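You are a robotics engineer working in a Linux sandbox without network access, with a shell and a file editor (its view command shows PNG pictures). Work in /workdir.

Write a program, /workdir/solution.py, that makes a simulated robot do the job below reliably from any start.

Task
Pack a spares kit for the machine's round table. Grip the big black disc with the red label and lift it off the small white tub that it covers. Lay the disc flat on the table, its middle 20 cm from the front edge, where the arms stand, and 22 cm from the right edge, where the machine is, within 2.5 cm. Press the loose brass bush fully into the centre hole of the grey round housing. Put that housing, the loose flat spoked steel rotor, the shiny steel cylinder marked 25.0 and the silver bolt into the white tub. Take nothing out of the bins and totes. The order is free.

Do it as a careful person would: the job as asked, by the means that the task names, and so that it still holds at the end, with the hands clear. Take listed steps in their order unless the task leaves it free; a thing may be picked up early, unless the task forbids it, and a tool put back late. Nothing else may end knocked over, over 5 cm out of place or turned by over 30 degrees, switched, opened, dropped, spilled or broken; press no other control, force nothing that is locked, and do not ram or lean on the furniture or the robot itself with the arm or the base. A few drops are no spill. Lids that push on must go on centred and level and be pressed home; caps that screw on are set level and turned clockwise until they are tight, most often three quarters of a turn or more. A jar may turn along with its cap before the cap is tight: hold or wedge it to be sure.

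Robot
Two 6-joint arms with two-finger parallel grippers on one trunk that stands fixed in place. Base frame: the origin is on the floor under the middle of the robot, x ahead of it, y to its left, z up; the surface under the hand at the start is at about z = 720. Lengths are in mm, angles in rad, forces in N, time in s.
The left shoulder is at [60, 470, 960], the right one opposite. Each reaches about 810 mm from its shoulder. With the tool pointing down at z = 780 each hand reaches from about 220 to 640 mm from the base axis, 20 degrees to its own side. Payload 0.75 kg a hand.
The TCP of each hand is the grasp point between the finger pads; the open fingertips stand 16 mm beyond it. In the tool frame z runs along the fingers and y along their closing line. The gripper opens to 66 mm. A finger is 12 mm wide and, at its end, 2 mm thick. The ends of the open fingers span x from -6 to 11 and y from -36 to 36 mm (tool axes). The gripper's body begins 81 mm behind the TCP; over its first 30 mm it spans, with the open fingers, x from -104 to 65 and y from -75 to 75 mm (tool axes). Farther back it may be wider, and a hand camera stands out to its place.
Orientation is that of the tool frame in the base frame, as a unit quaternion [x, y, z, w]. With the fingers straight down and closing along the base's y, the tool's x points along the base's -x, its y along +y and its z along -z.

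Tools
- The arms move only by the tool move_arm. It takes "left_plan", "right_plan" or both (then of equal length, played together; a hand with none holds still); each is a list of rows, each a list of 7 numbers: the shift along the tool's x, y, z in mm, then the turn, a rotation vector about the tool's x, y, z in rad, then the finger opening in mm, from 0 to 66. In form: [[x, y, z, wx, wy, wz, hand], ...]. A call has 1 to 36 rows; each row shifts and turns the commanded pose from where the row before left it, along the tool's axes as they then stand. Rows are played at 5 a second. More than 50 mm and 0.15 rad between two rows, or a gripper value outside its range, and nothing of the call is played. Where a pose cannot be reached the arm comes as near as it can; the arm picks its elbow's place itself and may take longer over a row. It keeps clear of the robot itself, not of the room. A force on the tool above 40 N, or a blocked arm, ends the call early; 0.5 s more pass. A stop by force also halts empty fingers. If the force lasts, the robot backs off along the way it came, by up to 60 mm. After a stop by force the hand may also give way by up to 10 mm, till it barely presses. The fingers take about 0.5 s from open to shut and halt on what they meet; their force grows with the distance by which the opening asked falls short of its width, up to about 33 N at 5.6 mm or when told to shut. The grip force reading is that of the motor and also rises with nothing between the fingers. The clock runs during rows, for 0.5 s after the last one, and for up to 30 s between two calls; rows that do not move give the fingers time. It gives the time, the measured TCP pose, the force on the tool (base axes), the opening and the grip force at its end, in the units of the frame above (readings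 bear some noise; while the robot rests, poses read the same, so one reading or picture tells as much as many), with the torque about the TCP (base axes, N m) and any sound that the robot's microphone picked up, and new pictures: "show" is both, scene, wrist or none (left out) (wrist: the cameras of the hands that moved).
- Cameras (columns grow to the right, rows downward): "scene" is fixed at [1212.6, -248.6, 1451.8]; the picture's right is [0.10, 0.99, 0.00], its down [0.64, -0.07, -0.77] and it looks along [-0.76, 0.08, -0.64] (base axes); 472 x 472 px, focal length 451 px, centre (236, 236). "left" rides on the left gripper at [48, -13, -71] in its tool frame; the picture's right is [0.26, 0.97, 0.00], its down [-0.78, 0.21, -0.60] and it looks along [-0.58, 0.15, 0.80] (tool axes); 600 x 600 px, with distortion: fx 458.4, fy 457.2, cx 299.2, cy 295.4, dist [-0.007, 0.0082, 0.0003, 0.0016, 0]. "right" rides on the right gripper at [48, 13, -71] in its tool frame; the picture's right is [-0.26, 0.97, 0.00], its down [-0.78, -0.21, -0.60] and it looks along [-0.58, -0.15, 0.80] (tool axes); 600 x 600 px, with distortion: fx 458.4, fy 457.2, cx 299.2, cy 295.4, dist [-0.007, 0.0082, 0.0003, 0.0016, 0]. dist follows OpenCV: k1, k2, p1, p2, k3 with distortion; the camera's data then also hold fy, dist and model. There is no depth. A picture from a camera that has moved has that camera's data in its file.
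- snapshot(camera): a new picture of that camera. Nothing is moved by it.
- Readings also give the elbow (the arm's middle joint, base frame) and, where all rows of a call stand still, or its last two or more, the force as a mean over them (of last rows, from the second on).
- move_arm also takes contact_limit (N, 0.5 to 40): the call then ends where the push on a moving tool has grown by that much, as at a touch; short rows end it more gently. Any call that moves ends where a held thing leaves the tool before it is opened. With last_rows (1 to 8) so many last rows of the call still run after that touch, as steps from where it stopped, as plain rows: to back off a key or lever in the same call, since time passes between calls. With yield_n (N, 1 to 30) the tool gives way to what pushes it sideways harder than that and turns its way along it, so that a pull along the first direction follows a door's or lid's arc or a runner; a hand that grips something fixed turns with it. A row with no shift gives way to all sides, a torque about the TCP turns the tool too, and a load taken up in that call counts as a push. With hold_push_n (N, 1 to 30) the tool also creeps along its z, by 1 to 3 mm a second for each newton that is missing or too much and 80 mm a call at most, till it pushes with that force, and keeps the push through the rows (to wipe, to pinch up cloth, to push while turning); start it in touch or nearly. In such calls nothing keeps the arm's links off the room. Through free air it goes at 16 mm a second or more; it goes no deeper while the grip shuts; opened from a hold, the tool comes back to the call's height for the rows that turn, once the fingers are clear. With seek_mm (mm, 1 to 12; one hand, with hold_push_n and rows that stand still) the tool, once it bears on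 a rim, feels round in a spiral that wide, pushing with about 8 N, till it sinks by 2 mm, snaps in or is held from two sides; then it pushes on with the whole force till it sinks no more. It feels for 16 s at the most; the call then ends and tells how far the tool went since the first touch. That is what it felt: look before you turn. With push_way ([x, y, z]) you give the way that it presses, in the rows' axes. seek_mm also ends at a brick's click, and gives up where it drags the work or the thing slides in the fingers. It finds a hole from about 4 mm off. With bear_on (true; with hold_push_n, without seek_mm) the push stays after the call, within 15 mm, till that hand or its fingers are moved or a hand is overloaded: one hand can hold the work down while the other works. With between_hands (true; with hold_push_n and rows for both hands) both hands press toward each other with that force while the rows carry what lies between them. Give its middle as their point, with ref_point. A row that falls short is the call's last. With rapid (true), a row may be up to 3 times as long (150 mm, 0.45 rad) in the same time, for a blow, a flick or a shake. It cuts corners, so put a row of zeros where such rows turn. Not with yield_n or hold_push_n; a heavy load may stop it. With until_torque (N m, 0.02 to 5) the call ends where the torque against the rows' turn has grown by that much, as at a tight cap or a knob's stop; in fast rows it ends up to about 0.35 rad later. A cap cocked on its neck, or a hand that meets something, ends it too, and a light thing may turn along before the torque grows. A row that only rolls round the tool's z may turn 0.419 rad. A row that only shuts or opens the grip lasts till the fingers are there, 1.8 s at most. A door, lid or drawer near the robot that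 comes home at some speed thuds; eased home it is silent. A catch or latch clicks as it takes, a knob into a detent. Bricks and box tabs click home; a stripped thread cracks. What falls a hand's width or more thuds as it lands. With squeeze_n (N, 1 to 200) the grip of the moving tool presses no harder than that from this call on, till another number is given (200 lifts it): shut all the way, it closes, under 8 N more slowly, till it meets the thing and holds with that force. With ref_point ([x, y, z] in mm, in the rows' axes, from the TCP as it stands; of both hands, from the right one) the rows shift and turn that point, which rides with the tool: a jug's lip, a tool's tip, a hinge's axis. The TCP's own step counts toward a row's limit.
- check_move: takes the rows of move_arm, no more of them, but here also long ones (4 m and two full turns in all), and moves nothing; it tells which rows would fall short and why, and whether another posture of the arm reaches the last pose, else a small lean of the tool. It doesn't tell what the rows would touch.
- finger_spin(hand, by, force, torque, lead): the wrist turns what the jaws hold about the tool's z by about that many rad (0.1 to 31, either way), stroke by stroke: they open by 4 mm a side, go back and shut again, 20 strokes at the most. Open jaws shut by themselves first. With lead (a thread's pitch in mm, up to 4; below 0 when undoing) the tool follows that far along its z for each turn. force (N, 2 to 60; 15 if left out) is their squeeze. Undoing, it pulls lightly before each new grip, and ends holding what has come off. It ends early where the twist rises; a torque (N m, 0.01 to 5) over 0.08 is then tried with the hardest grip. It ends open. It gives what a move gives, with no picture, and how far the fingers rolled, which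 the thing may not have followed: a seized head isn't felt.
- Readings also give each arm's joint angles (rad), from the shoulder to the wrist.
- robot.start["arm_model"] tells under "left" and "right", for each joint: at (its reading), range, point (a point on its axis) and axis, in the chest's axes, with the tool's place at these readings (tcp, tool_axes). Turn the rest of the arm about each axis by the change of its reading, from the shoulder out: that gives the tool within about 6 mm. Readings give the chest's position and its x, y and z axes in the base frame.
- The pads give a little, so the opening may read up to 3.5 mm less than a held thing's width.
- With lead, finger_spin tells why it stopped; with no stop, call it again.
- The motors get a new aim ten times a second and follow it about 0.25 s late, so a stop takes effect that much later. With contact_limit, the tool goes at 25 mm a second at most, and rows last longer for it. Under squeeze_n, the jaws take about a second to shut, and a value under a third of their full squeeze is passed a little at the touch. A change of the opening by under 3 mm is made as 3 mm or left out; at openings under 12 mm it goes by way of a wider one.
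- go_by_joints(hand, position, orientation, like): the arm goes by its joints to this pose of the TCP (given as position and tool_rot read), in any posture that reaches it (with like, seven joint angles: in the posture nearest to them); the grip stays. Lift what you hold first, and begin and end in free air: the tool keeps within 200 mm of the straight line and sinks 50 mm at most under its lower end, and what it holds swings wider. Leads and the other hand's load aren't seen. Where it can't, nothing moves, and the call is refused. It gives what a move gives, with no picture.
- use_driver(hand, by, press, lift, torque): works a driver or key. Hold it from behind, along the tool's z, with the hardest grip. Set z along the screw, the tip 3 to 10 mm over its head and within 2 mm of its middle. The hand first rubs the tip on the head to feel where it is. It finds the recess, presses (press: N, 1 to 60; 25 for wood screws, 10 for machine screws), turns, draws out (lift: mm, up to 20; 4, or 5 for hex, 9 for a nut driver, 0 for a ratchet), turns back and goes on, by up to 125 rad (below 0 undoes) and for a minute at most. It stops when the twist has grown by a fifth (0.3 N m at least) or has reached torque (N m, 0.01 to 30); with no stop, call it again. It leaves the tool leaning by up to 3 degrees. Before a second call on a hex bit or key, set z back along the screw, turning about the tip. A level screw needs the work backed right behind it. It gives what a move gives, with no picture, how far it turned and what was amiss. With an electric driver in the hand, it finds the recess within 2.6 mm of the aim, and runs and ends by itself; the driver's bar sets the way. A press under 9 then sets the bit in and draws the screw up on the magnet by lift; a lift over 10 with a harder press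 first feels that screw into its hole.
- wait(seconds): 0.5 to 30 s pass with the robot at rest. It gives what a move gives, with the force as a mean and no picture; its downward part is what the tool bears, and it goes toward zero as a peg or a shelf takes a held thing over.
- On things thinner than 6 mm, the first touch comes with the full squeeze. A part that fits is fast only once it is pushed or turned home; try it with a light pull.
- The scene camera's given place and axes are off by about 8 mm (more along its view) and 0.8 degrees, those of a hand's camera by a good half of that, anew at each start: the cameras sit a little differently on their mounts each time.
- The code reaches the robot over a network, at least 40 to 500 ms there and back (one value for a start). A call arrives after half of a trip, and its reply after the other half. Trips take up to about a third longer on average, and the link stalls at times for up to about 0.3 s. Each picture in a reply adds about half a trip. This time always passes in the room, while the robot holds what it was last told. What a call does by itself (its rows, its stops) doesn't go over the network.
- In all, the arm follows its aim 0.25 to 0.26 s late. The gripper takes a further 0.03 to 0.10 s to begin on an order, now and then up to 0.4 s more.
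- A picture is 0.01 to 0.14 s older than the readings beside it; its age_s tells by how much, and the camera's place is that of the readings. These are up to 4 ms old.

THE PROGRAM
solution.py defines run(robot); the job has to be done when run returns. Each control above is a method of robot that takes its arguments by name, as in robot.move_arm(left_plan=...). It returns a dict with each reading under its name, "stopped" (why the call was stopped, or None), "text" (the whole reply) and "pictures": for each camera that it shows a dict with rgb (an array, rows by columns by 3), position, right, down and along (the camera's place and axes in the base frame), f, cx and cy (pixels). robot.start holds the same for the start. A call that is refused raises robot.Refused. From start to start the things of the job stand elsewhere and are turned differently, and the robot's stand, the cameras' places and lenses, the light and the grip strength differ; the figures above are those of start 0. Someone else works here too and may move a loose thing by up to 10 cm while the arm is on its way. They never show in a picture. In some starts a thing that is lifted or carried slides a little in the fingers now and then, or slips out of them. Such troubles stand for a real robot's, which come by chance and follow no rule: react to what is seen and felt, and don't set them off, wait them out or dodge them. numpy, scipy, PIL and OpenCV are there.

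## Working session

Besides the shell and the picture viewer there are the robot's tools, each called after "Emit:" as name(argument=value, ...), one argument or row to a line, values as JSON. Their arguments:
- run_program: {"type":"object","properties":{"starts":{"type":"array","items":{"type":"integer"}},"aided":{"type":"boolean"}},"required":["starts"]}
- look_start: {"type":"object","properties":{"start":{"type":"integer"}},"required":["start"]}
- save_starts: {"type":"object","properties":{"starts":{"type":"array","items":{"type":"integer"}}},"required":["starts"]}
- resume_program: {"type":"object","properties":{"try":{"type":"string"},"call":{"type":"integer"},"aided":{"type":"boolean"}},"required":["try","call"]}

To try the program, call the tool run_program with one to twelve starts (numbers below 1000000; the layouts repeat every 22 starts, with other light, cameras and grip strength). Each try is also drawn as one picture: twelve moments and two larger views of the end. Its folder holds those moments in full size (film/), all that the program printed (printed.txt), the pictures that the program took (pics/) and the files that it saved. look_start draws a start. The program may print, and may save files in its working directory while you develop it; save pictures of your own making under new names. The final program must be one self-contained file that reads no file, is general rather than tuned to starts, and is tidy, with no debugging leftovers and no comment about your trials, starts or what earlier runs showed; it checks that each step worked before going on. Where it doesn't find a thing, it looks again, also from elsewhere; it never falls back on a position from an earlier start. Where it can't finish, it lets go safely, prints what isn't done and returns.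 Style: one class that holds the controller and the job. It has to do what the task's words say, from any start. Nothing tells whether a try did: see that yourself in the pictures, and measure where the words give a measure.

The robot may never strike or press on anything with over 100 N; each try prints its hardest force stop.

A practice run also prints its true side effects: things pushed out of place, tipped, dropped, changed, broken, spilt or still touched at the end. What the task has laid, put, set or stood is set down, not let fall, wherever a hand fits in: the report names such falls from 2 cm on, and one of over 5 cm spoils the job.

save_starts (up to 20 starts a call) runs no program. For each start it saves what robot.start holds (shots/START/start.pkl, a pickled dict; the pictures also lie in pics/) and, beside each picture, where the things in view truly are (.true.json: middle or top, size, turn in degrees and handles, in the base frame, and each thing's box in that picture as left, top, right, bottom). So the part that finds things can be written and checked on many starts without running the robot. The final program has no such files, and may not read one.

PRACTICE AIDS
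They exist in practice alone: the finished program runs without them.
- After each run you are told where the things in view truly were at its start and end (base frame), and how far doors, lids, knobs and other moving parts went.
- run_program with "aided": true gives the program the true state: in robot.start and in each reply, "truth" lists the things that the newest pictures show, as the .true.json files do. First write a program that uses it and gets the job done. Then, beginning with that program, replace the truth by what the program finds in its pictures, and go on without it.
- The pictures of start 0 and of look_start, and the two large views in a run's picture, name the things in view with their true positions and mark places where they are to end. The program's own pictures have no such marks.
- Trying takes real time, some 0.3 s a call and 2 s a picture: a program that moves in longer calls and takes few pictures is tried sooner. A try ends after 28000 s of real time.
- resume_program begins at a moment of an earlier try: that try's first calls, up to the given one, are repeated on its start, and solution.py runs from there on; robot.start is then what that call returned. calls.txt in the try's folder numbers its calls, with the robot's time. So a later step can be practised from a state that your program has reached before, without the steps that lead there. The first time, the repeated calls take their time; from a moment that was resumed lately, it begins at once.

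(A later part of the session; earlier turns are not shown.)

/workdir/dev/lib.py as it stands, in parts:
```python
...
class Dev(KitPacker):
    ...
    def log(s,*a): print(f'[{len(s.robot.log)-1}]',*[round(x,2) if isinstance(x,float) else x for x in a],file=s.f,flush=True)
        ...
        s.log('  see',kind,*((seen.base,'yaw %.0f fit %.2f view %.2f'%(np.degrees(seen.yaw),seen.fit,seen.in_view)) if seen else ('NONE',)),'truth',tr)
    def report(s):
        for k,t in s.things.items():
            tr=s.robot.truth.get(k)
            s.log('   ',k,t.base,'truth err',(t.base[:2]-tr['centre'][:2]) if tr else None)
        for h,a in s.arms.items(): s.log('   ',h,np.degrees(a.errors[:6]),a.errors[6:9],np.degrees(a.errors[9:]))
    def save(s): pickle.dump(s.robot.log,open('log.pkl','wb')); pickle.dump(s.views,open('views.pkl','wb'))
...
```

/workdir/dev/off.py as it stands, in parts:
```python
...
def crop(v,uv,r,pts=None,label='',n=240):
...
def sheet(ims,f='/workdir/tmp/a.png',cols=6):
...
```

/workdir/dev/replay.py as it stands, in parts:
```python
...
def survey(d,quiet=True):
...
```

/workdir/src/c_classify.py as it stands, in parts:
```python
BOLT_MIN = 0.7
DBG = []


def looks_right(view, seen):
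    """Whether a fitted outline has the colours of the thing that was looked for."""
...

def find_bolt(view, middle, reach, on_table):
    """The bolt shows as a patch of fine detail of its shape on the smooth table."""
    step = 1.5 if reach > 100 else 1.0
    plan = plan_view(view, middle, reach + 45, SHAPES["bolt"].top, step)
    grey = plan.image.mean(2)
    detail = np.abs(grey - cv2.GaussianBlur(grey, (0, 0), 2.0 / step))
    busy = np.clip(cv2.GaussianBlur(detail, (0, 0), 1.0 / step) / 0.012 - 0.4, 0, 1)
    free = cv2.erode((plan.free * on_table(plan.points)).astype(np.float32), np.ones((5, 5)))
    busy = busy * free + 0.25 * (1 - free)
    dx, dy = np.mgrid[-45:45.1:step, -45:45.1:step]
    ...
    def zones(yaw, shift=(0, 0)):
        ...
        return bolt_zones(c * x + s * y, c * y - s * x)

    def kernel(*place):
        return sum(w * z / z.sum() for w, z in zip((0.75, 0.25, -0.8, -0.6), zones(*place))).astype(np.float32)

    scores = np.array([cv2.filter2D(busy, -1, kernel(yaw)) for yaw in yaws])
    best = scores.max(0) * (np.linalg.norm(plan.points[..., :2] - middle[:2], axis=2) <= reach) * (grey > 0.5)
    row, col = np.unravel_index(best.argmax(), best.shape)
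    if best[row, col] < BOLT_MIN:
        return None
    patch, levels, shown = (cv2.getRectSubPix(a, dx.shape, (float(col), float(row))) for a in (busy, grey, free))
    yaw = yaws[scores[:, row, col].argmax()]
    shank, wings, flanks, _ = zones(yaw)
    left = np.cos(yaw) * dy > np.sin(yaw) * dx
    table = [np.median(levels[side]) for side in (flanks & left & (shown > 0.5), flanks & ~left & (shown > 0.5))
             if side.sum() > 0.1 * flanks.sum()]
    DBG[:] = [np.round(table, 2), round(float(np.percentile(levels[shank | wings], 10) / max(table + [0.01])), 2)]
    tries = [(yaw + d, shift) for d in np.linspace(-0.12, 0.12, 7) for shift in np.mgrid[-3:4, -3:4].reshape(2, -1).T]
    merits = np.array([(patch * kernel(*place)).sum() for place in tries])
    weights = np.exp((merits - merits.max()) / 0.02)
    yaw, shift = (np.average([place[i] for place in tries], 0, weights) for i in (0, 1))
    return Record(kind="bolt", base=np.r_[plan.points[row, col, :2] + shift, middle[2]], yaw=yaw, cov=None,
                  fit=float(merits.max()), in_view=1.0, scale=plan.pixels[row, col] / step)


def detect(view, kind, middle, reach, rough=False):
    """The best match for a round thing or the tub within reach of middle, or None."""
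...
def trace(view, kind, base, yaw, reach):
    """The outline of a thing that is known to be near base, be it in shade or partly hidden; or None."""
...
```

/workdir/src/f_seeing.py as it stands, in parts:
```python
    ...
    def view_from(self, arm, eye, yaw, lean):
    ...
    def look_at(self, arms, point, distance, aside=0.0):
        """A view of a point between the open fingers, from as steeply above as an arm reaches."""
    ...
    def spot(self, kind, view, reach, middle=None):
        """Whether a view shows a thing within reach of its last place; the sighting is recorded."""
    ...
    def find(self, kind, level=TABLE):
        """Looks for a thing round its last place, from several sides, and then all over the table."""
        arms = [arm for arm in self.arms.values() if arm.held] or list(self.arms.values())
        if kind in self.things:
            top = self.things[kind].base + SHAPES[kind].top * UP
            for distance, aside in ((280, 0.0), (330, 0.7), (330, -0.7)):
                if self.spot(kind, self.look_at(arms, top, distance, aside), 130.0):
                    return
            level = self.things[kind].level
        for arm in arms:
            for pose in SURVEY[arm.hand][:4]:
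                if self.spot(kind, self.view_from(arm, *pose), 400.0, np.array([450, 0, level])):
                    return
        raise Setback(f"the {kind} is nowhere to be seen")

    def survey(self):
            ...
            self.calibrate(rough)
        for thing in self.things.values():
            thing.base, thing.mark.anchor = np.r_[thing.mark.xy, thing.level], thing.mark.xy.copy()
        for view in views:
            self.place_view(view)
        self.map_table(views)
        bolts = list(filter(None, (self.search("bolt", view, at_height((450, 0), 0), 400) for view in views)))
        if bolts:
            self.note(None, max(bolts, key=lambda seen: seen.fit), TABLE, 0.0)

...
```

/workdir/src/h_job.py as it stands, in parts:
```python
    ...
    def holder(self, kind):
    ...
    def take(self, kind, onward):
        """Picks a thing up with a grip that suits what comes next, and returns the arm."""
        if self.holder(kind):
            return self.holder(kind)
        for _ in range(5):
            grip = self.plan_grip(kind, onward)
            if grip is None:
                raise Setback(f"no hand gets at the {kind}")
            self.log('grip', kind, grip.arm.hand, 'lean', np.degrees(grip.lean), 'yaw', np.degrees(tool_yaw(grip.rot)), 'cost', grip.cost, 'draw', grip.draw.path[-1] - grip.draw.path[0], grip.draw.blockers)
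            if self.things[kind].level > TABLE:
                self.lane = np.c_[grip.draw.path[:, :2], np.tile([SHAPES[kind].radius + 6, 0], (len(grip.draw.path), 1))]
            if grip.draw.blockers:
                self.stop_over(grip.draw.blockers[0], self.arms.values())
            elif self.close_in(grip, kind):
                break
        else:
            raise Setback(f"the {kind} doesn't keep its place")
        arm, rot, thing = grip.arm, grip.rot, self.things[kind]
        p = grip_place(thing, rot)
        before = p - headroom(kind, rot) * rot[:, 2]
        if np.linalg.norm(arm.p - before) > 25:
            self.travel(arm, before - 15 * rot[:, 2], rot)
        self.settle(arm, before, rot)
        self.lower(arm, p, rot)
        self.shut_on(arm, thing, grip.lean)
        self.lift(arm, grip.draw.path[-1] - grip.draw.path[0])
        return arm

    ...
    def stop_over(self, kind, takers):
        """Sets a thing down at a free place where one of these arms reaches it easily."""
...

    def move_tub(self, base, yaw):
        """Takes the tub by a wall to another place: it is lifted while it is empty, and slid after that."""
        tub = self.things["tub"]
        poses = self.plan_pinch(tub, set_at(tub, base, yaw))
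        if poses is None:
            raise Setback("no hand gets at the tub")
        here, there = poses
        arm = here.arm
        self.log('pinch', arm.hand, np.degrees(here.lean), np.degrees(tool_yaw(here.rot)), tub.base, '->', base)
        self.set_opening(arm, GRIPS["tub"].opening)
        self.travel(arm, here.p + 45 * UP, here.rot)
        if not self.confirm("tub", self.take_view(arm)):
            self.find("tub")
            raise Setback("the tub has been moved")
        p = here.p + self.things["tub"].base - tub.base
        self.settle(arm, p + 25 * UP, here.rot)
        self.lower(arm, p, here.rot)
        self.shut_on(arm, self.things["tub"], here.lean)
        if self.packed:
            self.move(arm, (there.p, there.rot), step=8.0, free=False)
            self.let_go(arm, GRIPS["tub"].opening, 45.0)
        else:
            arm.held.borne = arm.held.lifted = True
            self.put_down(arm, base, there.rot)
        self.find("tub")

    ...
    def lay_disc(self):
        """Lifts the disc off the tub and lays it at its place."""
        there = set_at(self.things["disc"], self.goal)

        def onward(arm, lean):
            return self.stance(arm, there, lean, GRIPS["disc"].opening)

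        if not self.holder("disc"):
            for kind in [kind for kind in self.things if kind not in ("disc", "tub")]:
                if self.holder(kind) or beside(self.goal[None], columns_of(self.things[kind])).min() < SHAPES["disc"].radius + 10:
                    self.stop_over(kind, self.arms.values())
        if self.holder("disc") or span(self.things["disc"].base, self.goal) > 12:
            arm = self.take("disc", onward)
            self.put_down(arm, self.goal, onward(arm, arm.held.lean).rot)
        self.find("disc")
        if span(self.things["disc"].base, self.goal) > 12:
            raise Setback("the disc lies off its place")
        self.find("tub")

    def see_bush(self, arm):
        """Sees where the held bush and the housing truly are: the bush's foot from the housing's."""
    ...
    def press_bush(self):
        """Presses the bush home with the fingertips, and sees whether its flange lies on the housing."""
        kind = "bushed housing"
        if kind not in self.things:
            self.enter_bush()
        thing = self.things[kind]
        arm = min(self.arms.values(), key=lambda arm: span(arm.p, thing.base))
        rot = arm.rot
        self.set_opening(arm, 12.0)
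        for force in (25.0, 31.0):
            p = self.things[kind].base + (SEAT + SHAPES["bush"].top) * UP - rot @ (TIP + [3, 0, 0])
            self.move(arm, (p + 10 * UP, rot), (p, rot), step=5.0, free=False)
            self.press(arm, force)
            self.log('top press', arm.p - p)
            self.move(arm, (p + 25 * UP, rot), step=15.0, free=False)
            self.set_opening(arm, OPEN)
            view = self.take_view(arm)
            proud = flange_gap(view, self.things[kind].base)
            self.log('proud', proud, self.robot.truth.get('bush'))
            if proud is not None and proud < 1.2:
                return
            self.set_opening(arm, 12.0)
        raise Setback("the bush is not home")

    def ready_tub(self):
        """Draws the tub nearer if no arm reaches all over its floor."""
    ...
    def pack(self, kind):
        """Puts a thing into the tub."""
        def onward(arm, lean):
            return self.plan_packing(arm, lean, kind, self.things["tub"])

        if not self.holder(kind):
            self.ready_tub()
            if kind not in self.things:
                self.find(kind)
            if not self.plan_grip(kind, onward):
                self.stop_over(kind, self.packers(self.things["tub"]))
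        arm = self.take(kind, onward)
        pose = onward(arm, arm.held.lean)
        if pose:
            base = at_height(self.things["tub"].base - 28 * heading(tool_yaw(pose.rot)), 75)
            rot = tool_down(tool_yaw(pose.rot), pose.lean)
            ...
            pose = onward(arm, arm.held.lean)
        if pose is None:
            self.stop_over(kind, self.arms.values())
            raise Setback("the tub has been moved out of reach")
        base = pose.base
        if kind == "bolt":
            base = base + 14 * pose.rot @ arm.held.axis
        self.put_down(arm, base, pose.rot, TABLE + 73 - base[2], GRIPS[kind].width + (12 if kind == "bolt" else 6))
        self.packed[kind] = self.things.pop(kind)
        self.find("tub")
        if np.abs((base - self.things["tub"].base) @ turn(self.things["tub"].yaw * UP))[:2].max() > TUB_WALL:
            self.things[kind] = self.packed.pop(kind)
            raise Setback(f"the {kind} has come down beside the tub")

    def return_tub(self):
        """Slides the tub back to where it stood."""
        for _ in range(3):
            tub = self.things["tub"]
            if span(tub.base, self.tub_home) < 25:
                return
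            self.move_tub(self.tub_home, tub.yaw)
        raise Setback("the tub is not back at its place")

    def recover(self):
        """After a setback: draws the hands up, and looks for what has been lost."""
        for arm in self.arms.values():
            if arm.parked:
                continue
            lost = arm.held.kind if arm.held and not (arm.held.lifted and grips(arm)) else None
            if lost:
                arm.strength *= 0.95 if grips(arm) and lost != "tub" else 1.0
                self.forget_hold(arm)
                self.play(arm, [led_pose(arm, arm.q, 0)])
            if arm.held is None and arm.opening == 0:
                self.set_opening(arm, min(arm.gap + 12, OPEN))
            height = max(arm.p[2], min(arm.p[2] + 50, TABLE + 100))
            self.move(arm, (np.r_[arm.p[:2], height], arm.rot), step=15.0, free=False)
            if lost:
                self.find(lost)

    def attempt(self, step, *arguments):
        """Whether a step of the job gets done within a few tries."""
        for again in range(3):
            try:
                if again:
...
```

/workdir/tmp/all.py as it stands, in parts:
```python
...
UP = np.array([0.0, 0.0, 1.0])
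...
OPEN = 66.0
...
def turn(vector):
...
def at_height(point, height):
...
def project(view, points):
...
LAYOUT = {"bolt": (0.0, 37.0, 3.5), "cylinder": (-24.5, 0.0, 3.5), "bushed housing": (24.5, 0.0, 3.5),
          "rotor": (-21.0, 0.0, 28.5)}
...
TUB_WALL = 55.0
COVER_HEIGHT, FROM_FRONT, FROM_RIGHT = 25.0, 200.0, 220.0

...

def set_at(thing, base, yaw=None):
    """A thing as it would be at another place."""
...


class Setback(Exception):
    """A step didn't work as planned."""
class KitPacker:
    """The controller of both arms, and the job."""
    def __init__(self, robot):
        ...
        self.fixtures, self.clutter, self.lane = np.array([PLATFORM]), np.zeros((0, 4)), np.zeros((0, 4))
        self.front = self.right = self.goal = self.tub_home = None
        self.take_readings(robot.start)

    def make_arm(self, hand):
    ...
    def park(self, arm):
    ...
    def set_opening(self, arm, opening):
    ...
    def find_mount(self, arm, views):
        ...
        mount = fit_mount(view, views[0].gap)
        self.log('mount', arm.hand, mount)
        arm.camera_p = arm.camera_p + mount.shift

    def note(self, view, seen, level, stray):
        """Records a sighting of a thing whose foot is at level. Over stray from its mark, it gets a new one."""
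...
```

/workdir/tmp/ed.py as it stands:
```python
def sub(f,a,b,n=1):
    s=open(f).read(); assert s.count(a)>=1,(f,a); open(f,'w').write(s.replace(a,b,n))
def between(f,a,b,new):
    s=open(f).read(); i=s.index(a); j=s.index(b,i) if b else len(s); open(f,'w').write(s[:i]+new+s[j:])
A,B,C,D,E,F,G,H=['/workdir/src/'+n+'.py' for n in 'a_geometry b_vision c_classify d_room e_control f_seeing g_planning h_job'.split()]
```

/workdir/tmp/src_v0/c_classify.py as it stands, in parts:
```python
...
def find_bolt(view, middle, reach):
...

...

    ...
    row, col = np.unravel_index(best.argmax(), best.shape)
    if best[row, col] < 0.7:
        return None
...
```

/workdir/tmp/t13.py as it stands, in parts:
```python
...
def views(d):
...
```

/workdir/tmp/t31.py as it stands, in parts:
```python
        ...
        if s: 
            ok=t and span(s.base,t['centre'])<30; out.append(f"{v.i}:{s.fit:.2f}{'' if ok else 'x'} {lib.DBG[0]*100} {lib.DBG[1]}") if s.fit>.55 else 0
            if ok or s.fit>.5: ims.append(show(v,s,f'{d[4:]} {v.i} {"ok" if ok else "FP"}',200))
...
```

```bash
cd /workdir; cat > tmp/t32.py <<'EOF'
import sys; sys.path.insert(0,'/workdir/dev')
from replay import *
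J,V,G,L=survey('012_start15',False)
ims=[]
for v in V[5:]:
    im=v.rgb.copy(); e=cv2.Canny((v.free*255).astype(np.uint8),50,100)>0; im[e]=(255,0,0); ims.append(cv2.resize(im,(400,400),interpolation=cv2.INTER_AREA)); print(v.gap)
sheet(ims,cols=4)
EOF
python tmp/t32.py | cut -c1-200
```

```text
[5] mount right namespace(shift=array([-9.3, -3.1,  6. ]), merit=np.float64(0.6))
[9] mount left namespace(shift=array([ 7.5,  0.9, 13.3]), merit=np.float64(0.35))
[9] edges namespace(point=array([ 168.6, -202.4,  720. ]), normal=array([-1., -0.,  0.])) namespace(point=array([ 320.7, -544.3,  720. ]), normal=array([ 0., -1.,  0.])) goal [ 369.5 -323.9  720. ] ba
66.0
66.0
66.0
66.0
```

View /workdir/tmp/a.png

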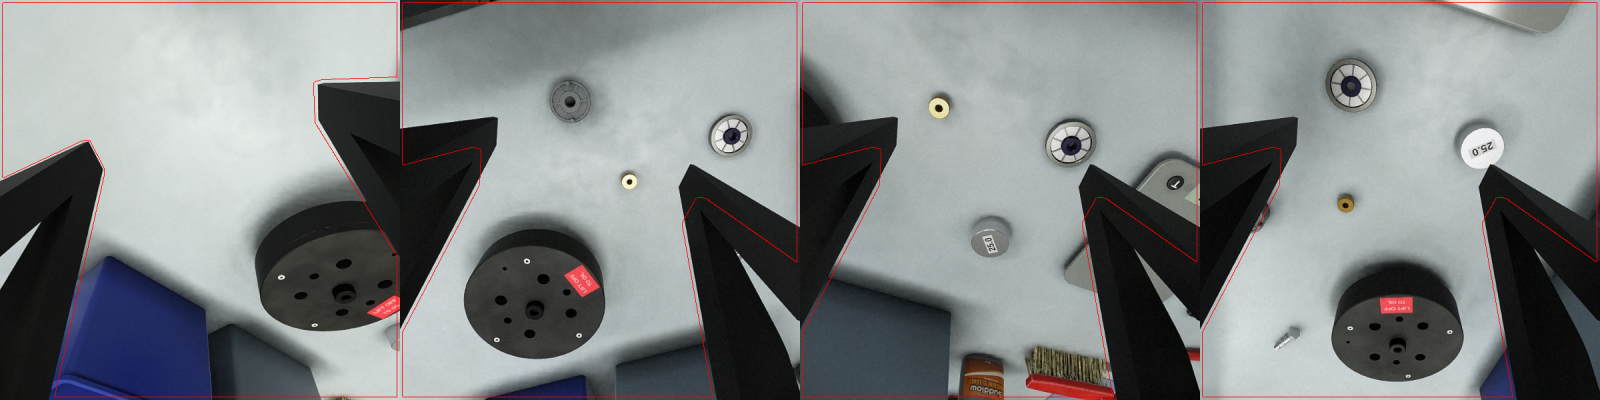

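```bash
cd /workdir; cat > tmp/e1.py <<'EOF'
import sys; sys.path.insert(0,'/workdir/tmp')
from ed import *
between(C,'    patch, levels, shown = (','    tries = [(yaw + d','''    patch, levels = (cv2.getRectSubPix(image, dx.shape, (float(col), float(row))) for image in (busy, grey))
    yaw = yaws[scores[:, row, col].argmax()]
    shank, wings, flanks, _ = zones(yaw)
    if np.percentile(levels[shank | wings], 10) > 0.92 * np.percentile(levels[flanks], 75):
        return None
''')
sub(C,'BOLT_MIN = 0.7\nDBG = []\n\n\n','')
sub(C,'< BOLT_MIN','< 0.7')
sub(C,'"""The bolt shows as a patch of fine detail of its shape on the smooth table."""','"""The bolt shows as a patch of fine detail of its shape, with some shade, on the smooth table."""')
sub('/workdir/tmp/t31.py',''' {lib.DBG[0]*100} {lib.DBG[1]}")''','")')
sub(F,'''        self.log('mount', arm.hand, mount)
        arm.camera_p''','''        self.log('mount', arm.hand, mount)
        if mount.merit < 0.5:
            raise Setback(f"the {arm.hand} fingers don't show clearly")
        arm.camera_p''')
EOF
python tmp/e1.py; python tmp/t31.py 024_start8 024_start3 017_start2 012_start0 2>&1 | tail; cat runs/024_start3/printed.txt | head -20
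```

```text
024_start8 [244.0, -104.0, 729.0] ['7:0.85']
024_start3 [339.0, -165.0, 729.0] ['7:0.88', '9:0.98']
017_start2 [402.0, 32.0, 729.0] ['9:0.83', '11:0.78', '16:0.89', '18:0.83', '20:0.76']
012_start0 [365.0, -327.0, 729.0] ['7:0.86', '11:0.79', '13:0.74']
```

```bash
cd /workdir; cat > tmp/t33.py <<'EOF'
import sys; sys.path.insert(0,'/workdir/tmp')
from t13 import *
ims=[]
for v in views(sys.argv[1]):
    if v.kind=='tub' and v.seen: 
        uv=project(v,v.seen.base+40*UP); ims.append(crop(v,uv,min(300,95*v.seen.scale),None,f'{v.i}',380))
sheet(ims[1:],cols=4)
EOF
python tmp/t33.py 024_start3
```

```text
(no output)
```

View /workdir/tmp/a.png

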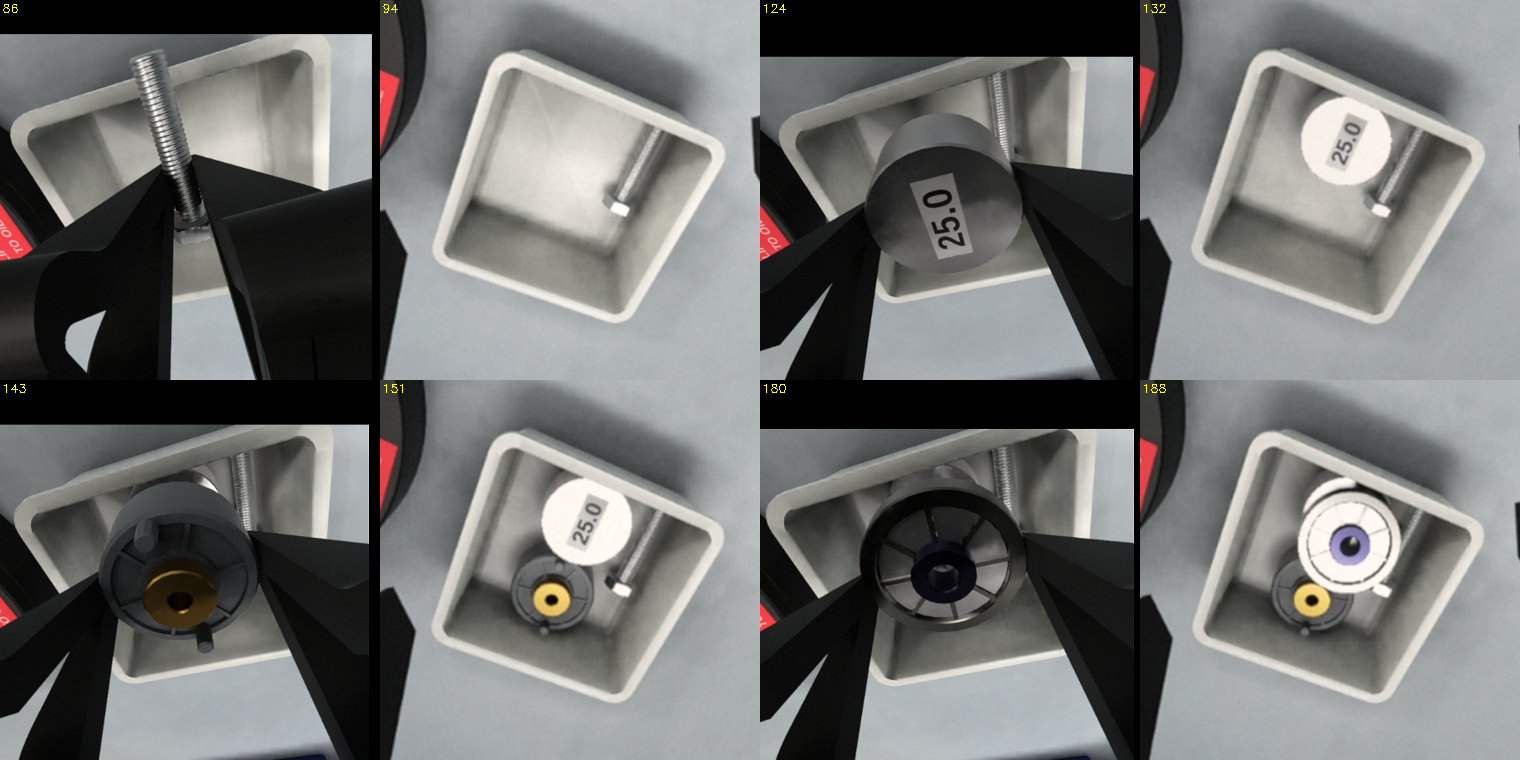

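```bash
cd /workdir; cat > tmp/t34.py <<'EOF'
import sys; sys.path.insert(0,'/workdir/tmp')
from t13 import *
for v in views(sys.argv[1]):
    if v.kind=='tub' and v.seen and not v.load:
        tub=v.seen; out=[]
        for kind,h in (('cylinder',3.5),('bushed housing',3.5),('rotor',28.5)):
            s=detect(v,kind,at_height(tub.base,h),40)
            t=trace(v,kind,at_height(tub.base,h),0,40)
            out.append((kind[:3],s and (round(s.fit,2),(s.base-tub.base).round().tolist()),t and round(t.fit,2)))
        R=turn(tub.yaw*UP)
        b=find_bolt(v,at_height(tub.base,3.5),45,lambda p:np.abs(((p-tub.base)@R)[...,:2]).max(-1)<46)
        print(v.i,out,b and (b.fit,(b.base-tub.base).round()))
EOF
python tmp/t34.py 024_start3
```

```text
Traceback (most recent call last):
  File "/workdir/tmp/t34.py", line 4, in <module>
    if v.kind=='tub' and v.seen and not v.load:
                                        ^^^^^^
AttributeError: 'types.SimpleNamespace' object has no attribute 'load'
```

```bash
cd /workdir; sed -i 's/v.kind=w\[.kind.\];/v.kind=w["kind"]; v.load=w["load"]; v.gap=w["gap"];/' tmp/t13.py; python tmp/t34.py 024_start3
```

```text
45 [('cyl', None, None), ('bus', None, None), ('rot', None, None)] None
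94 [('cyl', None, None), ('bus', None, None), ('rot', None, None)] (0.7375157475471497, array([-16.,  32.,   5.]))
132 [('cyl', (np.float64(0.9), [-23.0, -1.0, 3.0]), np.float64(0.9)), ('bus', None, None), ('rot', None, None)] None
151 [('cyl', (np.float64(0.86), [-23.0, -1.0, 4.0]), np.float64(0.86)), ('bus', (np.float64(0.79), [22.0, -2.0, 6.0]), np.float64(0.79)), ('rot', None, np.float64(0.53))] None
188 [('cyl', None, np.float64(0.69)), ('bus', None, None), ('rot', (np.float64(0.93), [-18.0, 3.0, 35.0]), np.float64(0.86))] None
```

```bash
cd /workdir; cat > tmp/e1.py <<'EOF'
import sys; sys.path.insert(0,'/workdir/tmp')
from ed import *
sub(C,'def find_bolt(view, middle, reach, on_table):','def find_bolt(view, middle, reach, on_table, least=0.7):')
sub(C,'best[row, col] < 0.7','best[row, col] < least')
sub(F,'''        """Looks for a thing round its last place, from several sides, and then all over the table."""''',
'''        """Looks for a thing round its last place, then all over the table, and returns the view of it."""''')
sub(F,'''                if self.spot(kind, self.look_at(arms, top, distance, aside), 130.0):
                    return
''','''                view = self.look_at(arms, top, distance, aside)
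                if self.spot(kind, view, 130.0):
                    return view
''')
sub(F,'''                if self.spot(kind, self.view_from(arm, *pose), 400.0, np.array([450, 0, level])):
                    return
''','''                view = self.view_from(arm, *pose)
                if self.spot(kind, view, 400.0, np.array([450, 0, level])):
                    return view
''')
sub(E,'''def set_at(''','''def within(tub, points):
    """How far points lie inside the walls of a tub."""
    return TUB_WALL - np.abs((points - tub.base) @ turn(tub.yaw * UP))[..., :2].max(-1)


def set_at(''')
between(H,'''        self.packed[kind] = self.things.pop(kind)
        self.find("tub")''','    def return_tub','''        if not self.lies_in_tub(kind, let_go_there=True):
            raise Setback(f"the {kind} has come down beside the tub")

    def lies_in_tub(self, kind, let_go_there=False):
        """Whether a look into the tub shows a thing; one let go in there may be hidden, if it isn't beside it."""
        view, tub = self.find("tub"), self.things["tub"]
        middle = at_height(tub.base, LAYOUT[kind][2])
        if kind == "bolt":
            seen = find_bolt(view, middle, 45.0, lambda points: within(tub, points) > 9, 0.6)
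        else:
            seen = detect(view, kind, middle, 40.0)
        self.log('in tub', kind, seen and (seen.base - tub.base) @ turn(tub.yaw * UP), seen and seen.fit)
        if seen is None and let_go_there:
            self.spot(kind, view, 200.0)
        if seen or let_go_there and within(tub, self.things[kind].base) > 0:
            self.packed[kind] = self.things.pop(kind)
        return kind in self.packed

''')
sub(H,'''        if not self.holder(kind):
            self.ready_tub()
''','''        if kind in self.packed:
            return
        if not self.uncovered or kind == "bushed housing" and not self.pressed:
            raise Setback(f"the {kind} can't be packed yet")
        if not self.holder(kind):
            self.ready_tub()
''')
sub(H,'''            if proud is not None and proud < 1.2:
                return
''','''            self.pressed = proud is not None and proud < 1.2
            if self.pressed:
                return
''')
sub(H,'''            raise Setback("the disc lies off its place")
        self.find("tub")
''','''            raise Setback("the disc lies off its place")
        self.find("tub")
        self.uncovered = True
''')
sub(E,'''        self.front = self.right = self.goal = self.tub_home = None
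''','''        self.front = self.right = self.goal = self.tub_home = None
        self.uncovered = self.pressed = False
''')
sub(H,'''        for _ in range(3):
            tub = self.things["tub"]
''','''        for _ in range(3):
            tub = self.things["tub"]
''')
sub(H,'''        """Slides the tub back to where it stood."""
        for _ in range(3):
''','''        """Slides the tub back to where it stood."""
        if not self.uncovered:
            return
        for _ in range(3):
''')
sub(H,'''        if self.holder(kind):
            return self.holder(kind)
        for _ in range(5):
''','''        if self.holder(kind):
            return self.holder(kind)
        self.empty_hands()
        for _ in range(5):
''')
sub(H,'''    def move_tub(self''','''    def empty_hands(self):
        for arm in self.arms.values():
            if arm.held:
                self.stop_over(arm.held.kind, self.arms.values())

    def move_tub(self''')
sub(H,'''            if lost:
                self.find(lost)
''','''            over_tub = lost in LAYOUT and self.uncovered and within(self.things["tub"], self.things[lost].base) > -30
            if lost and not (over_tub and self.lies_in_tub(lost)):
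                self.find(lost)
''')
sub(H,'for again in range(3):','for again in range(ATTEMPTS):')
sub(E,'COVER_HEIGHT, FROM_FRONT','ATTEMPTS = 4\nCOVER_HEIGHT, FROM_FRONT')
open(H,'a').write('''
    def withdraw(self):
        """Sets down whatever is still held, and takes both hands away."""
        self.empty_hands()
        for arm in self.arms.values():
            self.set_opening(arm, OPEN)
            self.park(arm)

    def work(self):
        """Does the job step by step, and prints what is left undone."""
        steps = [("laying the disc", self.lay_disc), ("pressing the bush home", self.press_bush)]
        steps += [(f"packing the {kind}", self.pack, kind) for kind in LAYOUT]
        steps += [("putting the tub back", self.return_tub), ("checking the disc and the tub", self.lay_disc)]
        surveyed = self.attempt(self.survey)
        undone = [name for name, *step in steps if not (surveyed and self.attempt(*step))]
        if not self.attempt(self.withdraw):
            undone.append("clearing the hands")
        print("Not done: " + ", ".join(undone) if undone else "The kit is packed.")


def run(robot):
    KitPacker(robot).work()
''')
EOF
python tmp/e1.py; cat > solution.py <<'EOF'
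import sys; sys.path.insert(0,'/workdir/dev')
from lib import *
def run(robot):
    J=Dev(robot)
    try: J.work()
    finally: J.save()
EOF
python - <<'EOF'
import sys; sys.path.insert(0,'/workdir/dev')
import lib
EOF
grep -n "def survey" -A3 src/f_seeing.py; sed -i "s/^            self.note(None, max(bolts, key=lambda seen: seen.fit), TABLE, 0.0)/&\n        self.log_things()/" src/f_seeing.py; sed -i 's/def report(s)/def log_things(s)/' dev/lib.py; tail -3 src/h_job.py; df -h /workdir | tail -1; du -sh runs/024_start3
```

```text
181:    def survey(self):
182-        """Measures the arms' errors and maps the table."""
183-        views = []
184-        for arm in self.arms.values():

def run(robot):
    KitPacker(robot).work()
/dev/vda        252G  2.5G   79G   4% /
62M	runs/024_start3
```

Emit:
run_program(
  starts=[8,0,1,2],
  aided=true,
)

```text
start 8: the program ran to its end; ended at 650 s after 285 calls; force stops 2, the hardest at 40 N; side effects: none; picture: runs/025_start8/film.png
truly, at the start (base frame, mm): disc middle [440.0, -90.0, 773.0], turned -90.0 degrees; tall housing middle [289.0, -19.0, 735.0], turned 138.0 degrees; rotor middle [348.0, 164.0, 726.0], turned 98.0 degrees; weighing tub middle [440.0, -90.0, 750.0], turned -90.0 degrees; setting master middle [469.0, 108.0, 732.0], turned 115.0 degrees; bolt middle [244.0, -104.0, 729.0], turned 123.0 degrees; brass bush middle [330.0, 70.0, 726.0], turned -90.0 degrees; parts scale tare button middle [294.0, 335.0, 739.0], slid to -0.0 (shut 0.0, open 2.0)
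truly, at the end (base frame, mm): disc middle [421.0, -280.0, 748.0], turned -107.0 degrees; stores table top [420.0, -50.0, 720.0], turned -90.0 degrees; tall housing middle [356.0, 40.0, 735.0], turned 151.0 degrees; rotor middle [408.0, -103.0, 755.0], turned 72.0 degrees; weighing tub middle [427.0, -102.0, 750.0], turned -90.0 degrees; setting master middle [404.0, -103.0, 736.0], turned 7.0 degrees; bolt middle [244.0, -104.0, 729.0], turned 123.0 degrees; parts scale tare button middle [294.0, 335.0, 739.0], slid to -0.0 (shut 0.0, open 2.0); parts scale middle [380.0, 390.0, 729.0], turned -90.0 degrees; brass bush middle [335.0, 74.0, 726.0], turned -97.0 degrees
truly, parts that move: parts scale tare button slides from 0 (shut) to 2 (open) mm: -0 at the start, -0 to -0 on the way, -0 at the end
Setback: the housing is nowhere to be seen
Setback: the housing is nowhere to be seen
Setback: the housing is nowhere to be seen
Setback: the housing is nowhere to be seen
Setback: the bush has met something on its way down
Setback: the bush has met something on its way down
Setback: the left arm was stopped in row 5 (left hand): the force on the tool passed its limit at 40 N (the readings are from after the stop); the commanded pose is now the measured one
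Setback: the left arm was stopped in row 8 (left hand): the force on the tool passed its limit at 40 N (the readings are from after the stop); the commanded pose is now the measured one
Setback: the right arm was stopped in row 14 (right hand): the held thing left the tool; the commanded pose is now the measured one
Setback: the right arm was stopped in row 6 (right hand): the held thing left the tool; the commanded pose is now the measured one
Setback: the bushed housing can't be packed yet
Setback: the bushed housing can't be packed yet
Setback: the bushed housing can't be packed yet
Setback: the bushed housing can't be packed yet
Setback: the right arm was stopped in row 12 (right hand): the held thing left the tool; the commanded pose is now the measured one
Not done: pressing the bush home, packing the bolt, packing the bushed housing

start 0: the program ran to its end; ended at 495 s after 220 calls; force stops 0; side effects: none; picture: runs/025_start0/film.png
truly, at the start (base frame, mm): disc middle [540.0, -162.0, 773.0], turned -90.0 degrees; tall housing middle [369.0, -25.0, 735.0], turned -38.0 degrees; rotor middle [528.0, 176.0, 726.0], turned -58.0 degrees; weighing tub middle [540.0, -162.0, 750.0], turned -90.0 degrees; setting master middle [475.0, 62.0, 732.0], turned -155.0 degrees; bolt middle [365.0, -327.0, 729.0], turned 2.0 degrees; brass bush middle [430.0, -2.0, 726.0], turned -90.0 degrees; parts scale tare button middle [394.0, 263.0, 739.0], slid to -0.0 (shut 0.0, open 2.0); parts scale middle [480.0, 318.0, 729.0], turned -90.0 degrees
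truly, at the end (base frame, mm): disc middle [521.0, -378.0, 748.0], turned -111.0 degrees; tall housing middle [558.0, -173.0, 749.0], turned -72.0 degrees; rotor middle [508.0, -171.0, 758.0], turned -116.0 degrees; weighing tub middle [531.0, -169.0, 750.0], turned -90.0 degrees; setting master middle [508.0, -170.0, 736.0], turned 126.0 degrees; bolt middle [546.0, -135.0, 733.0], turned -2.0 degrees; parts scale tare button middle [394.0, 263.0, 739.0], slid to -0.0 (shut 0.0, open 2.0); parts scale middle [480.0, 318.0, 729.0], turned -90.0 degrees; brass bush middle [563.0, -173.0, 756.0], turned -113.0 degrees
truly, parts that move: parts scale tare button slides from 0 (shut) to 2 (open) mm: -0 at the start, -0 to -0 on the way, -0 at the end
Setback: the right arm can't reach that far
Setback: the tub has been moved out of reach
Setback: the bushed housing has met something on its way down
The kit is packed.

start 1: the program ran to its end; ended at 631 s after 235 calls; force stops 0; side effects: none; picture: runs/025_start1/film.png
truly, at the start (base frame, mm): disc middle [592.0, -100.0, 773.0], turned -90.0 degrees; stores table top [520.0, -150.0, 720.0], turned -90.0 degrees; tall housing middle [377.0, -123.0, 735.0], turned -162.0 degrees; rotor middle [657.0, 174.0, 726.0], turned -120.0 degrees; weighing tub middle [592.0, -100.0, 750.0], turned -90.0 degrees; setting master middle [536.0, 125.0, 732.0], turned 164.0 degrees; bolt middle [451.0, -191.0, 729.0], turned 65.0 degrees; brass bush middle [482.0, 60.0, 726.0], turned -90.0 degrees; parts scale tare button middle [446.0, 325.0, 739.0], slid to -0.0 (shut 0.0, open 2.0)
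truly, at the end (base frame, mm): disc middle [523.0, -375.0, 748.0], turned -114.0 degrees; stores table top [520.0, -150.0, 720.0], turned -90.0 degrees; tall housing middle [619.0, -99.0, 739.0], turned 155.0 degrees; rotor middle [576.0, -99.0, 758.0], turned 145.0 degrees; weighing tub middle [594.0, -102.0, 750.0], turned -90.0 degrees; setting master middle [571.0, -101.0, 736.0], turned 105.0 degrees; bolt middle [610.0, -66.0, 733.0], turned 2.0 degrees; parts scale middle [532.0, 380.0, 729.0], turned -90.0 degrees; batch card middle [420.0, 640.0, 720.0], turned -90.0 degrees
truly, parts that move: parts scale tare button slides from 0 (shut) to 2 (open) mm: -0 at the start, -0 to -0 on the way, -0 at the end
The kit is packed.

start 2: the program ran to its end; ended at 550 s after 233 calls; force stops 0; side effects: none; picture: runs/025_start2/film.png
truly, at the start (base frame, mm): disc middle [522.0, 0.0, 773.0], turned -90.0 degrees; stores table top [320.0, -50.0, 720.0], turned -90.0 degrees; tall housing middle [324.0, 77.0, 735.0], turned -18.0 degrees; rotor middle [323.0, 299.0, 726.0], turned 15.0 degrees; weighing tub middle [522.0, 0.0, 750.0], turned -90.0 degrees; setting master middle [495.0, 266.0, 732.0], turned 134.0 degrees; bolt middle [402.0, 32.0, 729.0], turned -117.0 degrees; brass bush middle [412.0, 160.0, 726.0], turned -90.0 degrees; rotor middle [718.0, -90.0, 730.0], turned -65.0 degrees; parts scale tare button middle [376.0, 425.0, 739.0], slid to -0.0 (shut 0.0, open 2.0); bin middle [750.0, -90.0, 800.0], turned -90.0 degrees; rotor middle [718.0, -150.0, 730.0], turned -40.0 degrees
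truly, at the end (base frame, mm): disc middle [325.0, -280.0, 748.0], turned -145.0 degrees; stores table top [320.0, -50.0, 720.0], turned -90.0 degrees; tall housing middle [522.0, 26.0, 739.0], turned -18.0 degrees; rotor middle [523.0, -18.0, 755.0], turned -8.0 degrees; weighing tub middle [521.0, 1.0, 750.0], turned -91.0 degrees; setting master middle [522.0, -22.0, 736.0], turned 103.0 degrees; bolt middle [557.0, 11.0, 733.0], turned -94.0 degrees; parts scale tare button middle [376.0, 425.0, 739.0], slid to -0.0 (shut 0.0, open 2.0); parts scale middle [462.0, 480.0, 729.0], turned -90.0 degrees
truly, parts that move: parts scale tare button slides from 0 (shut) to 2 (open) mm: -0 at the start, -0 to -0 on the way, -0 at the end
The kit is packed.
```

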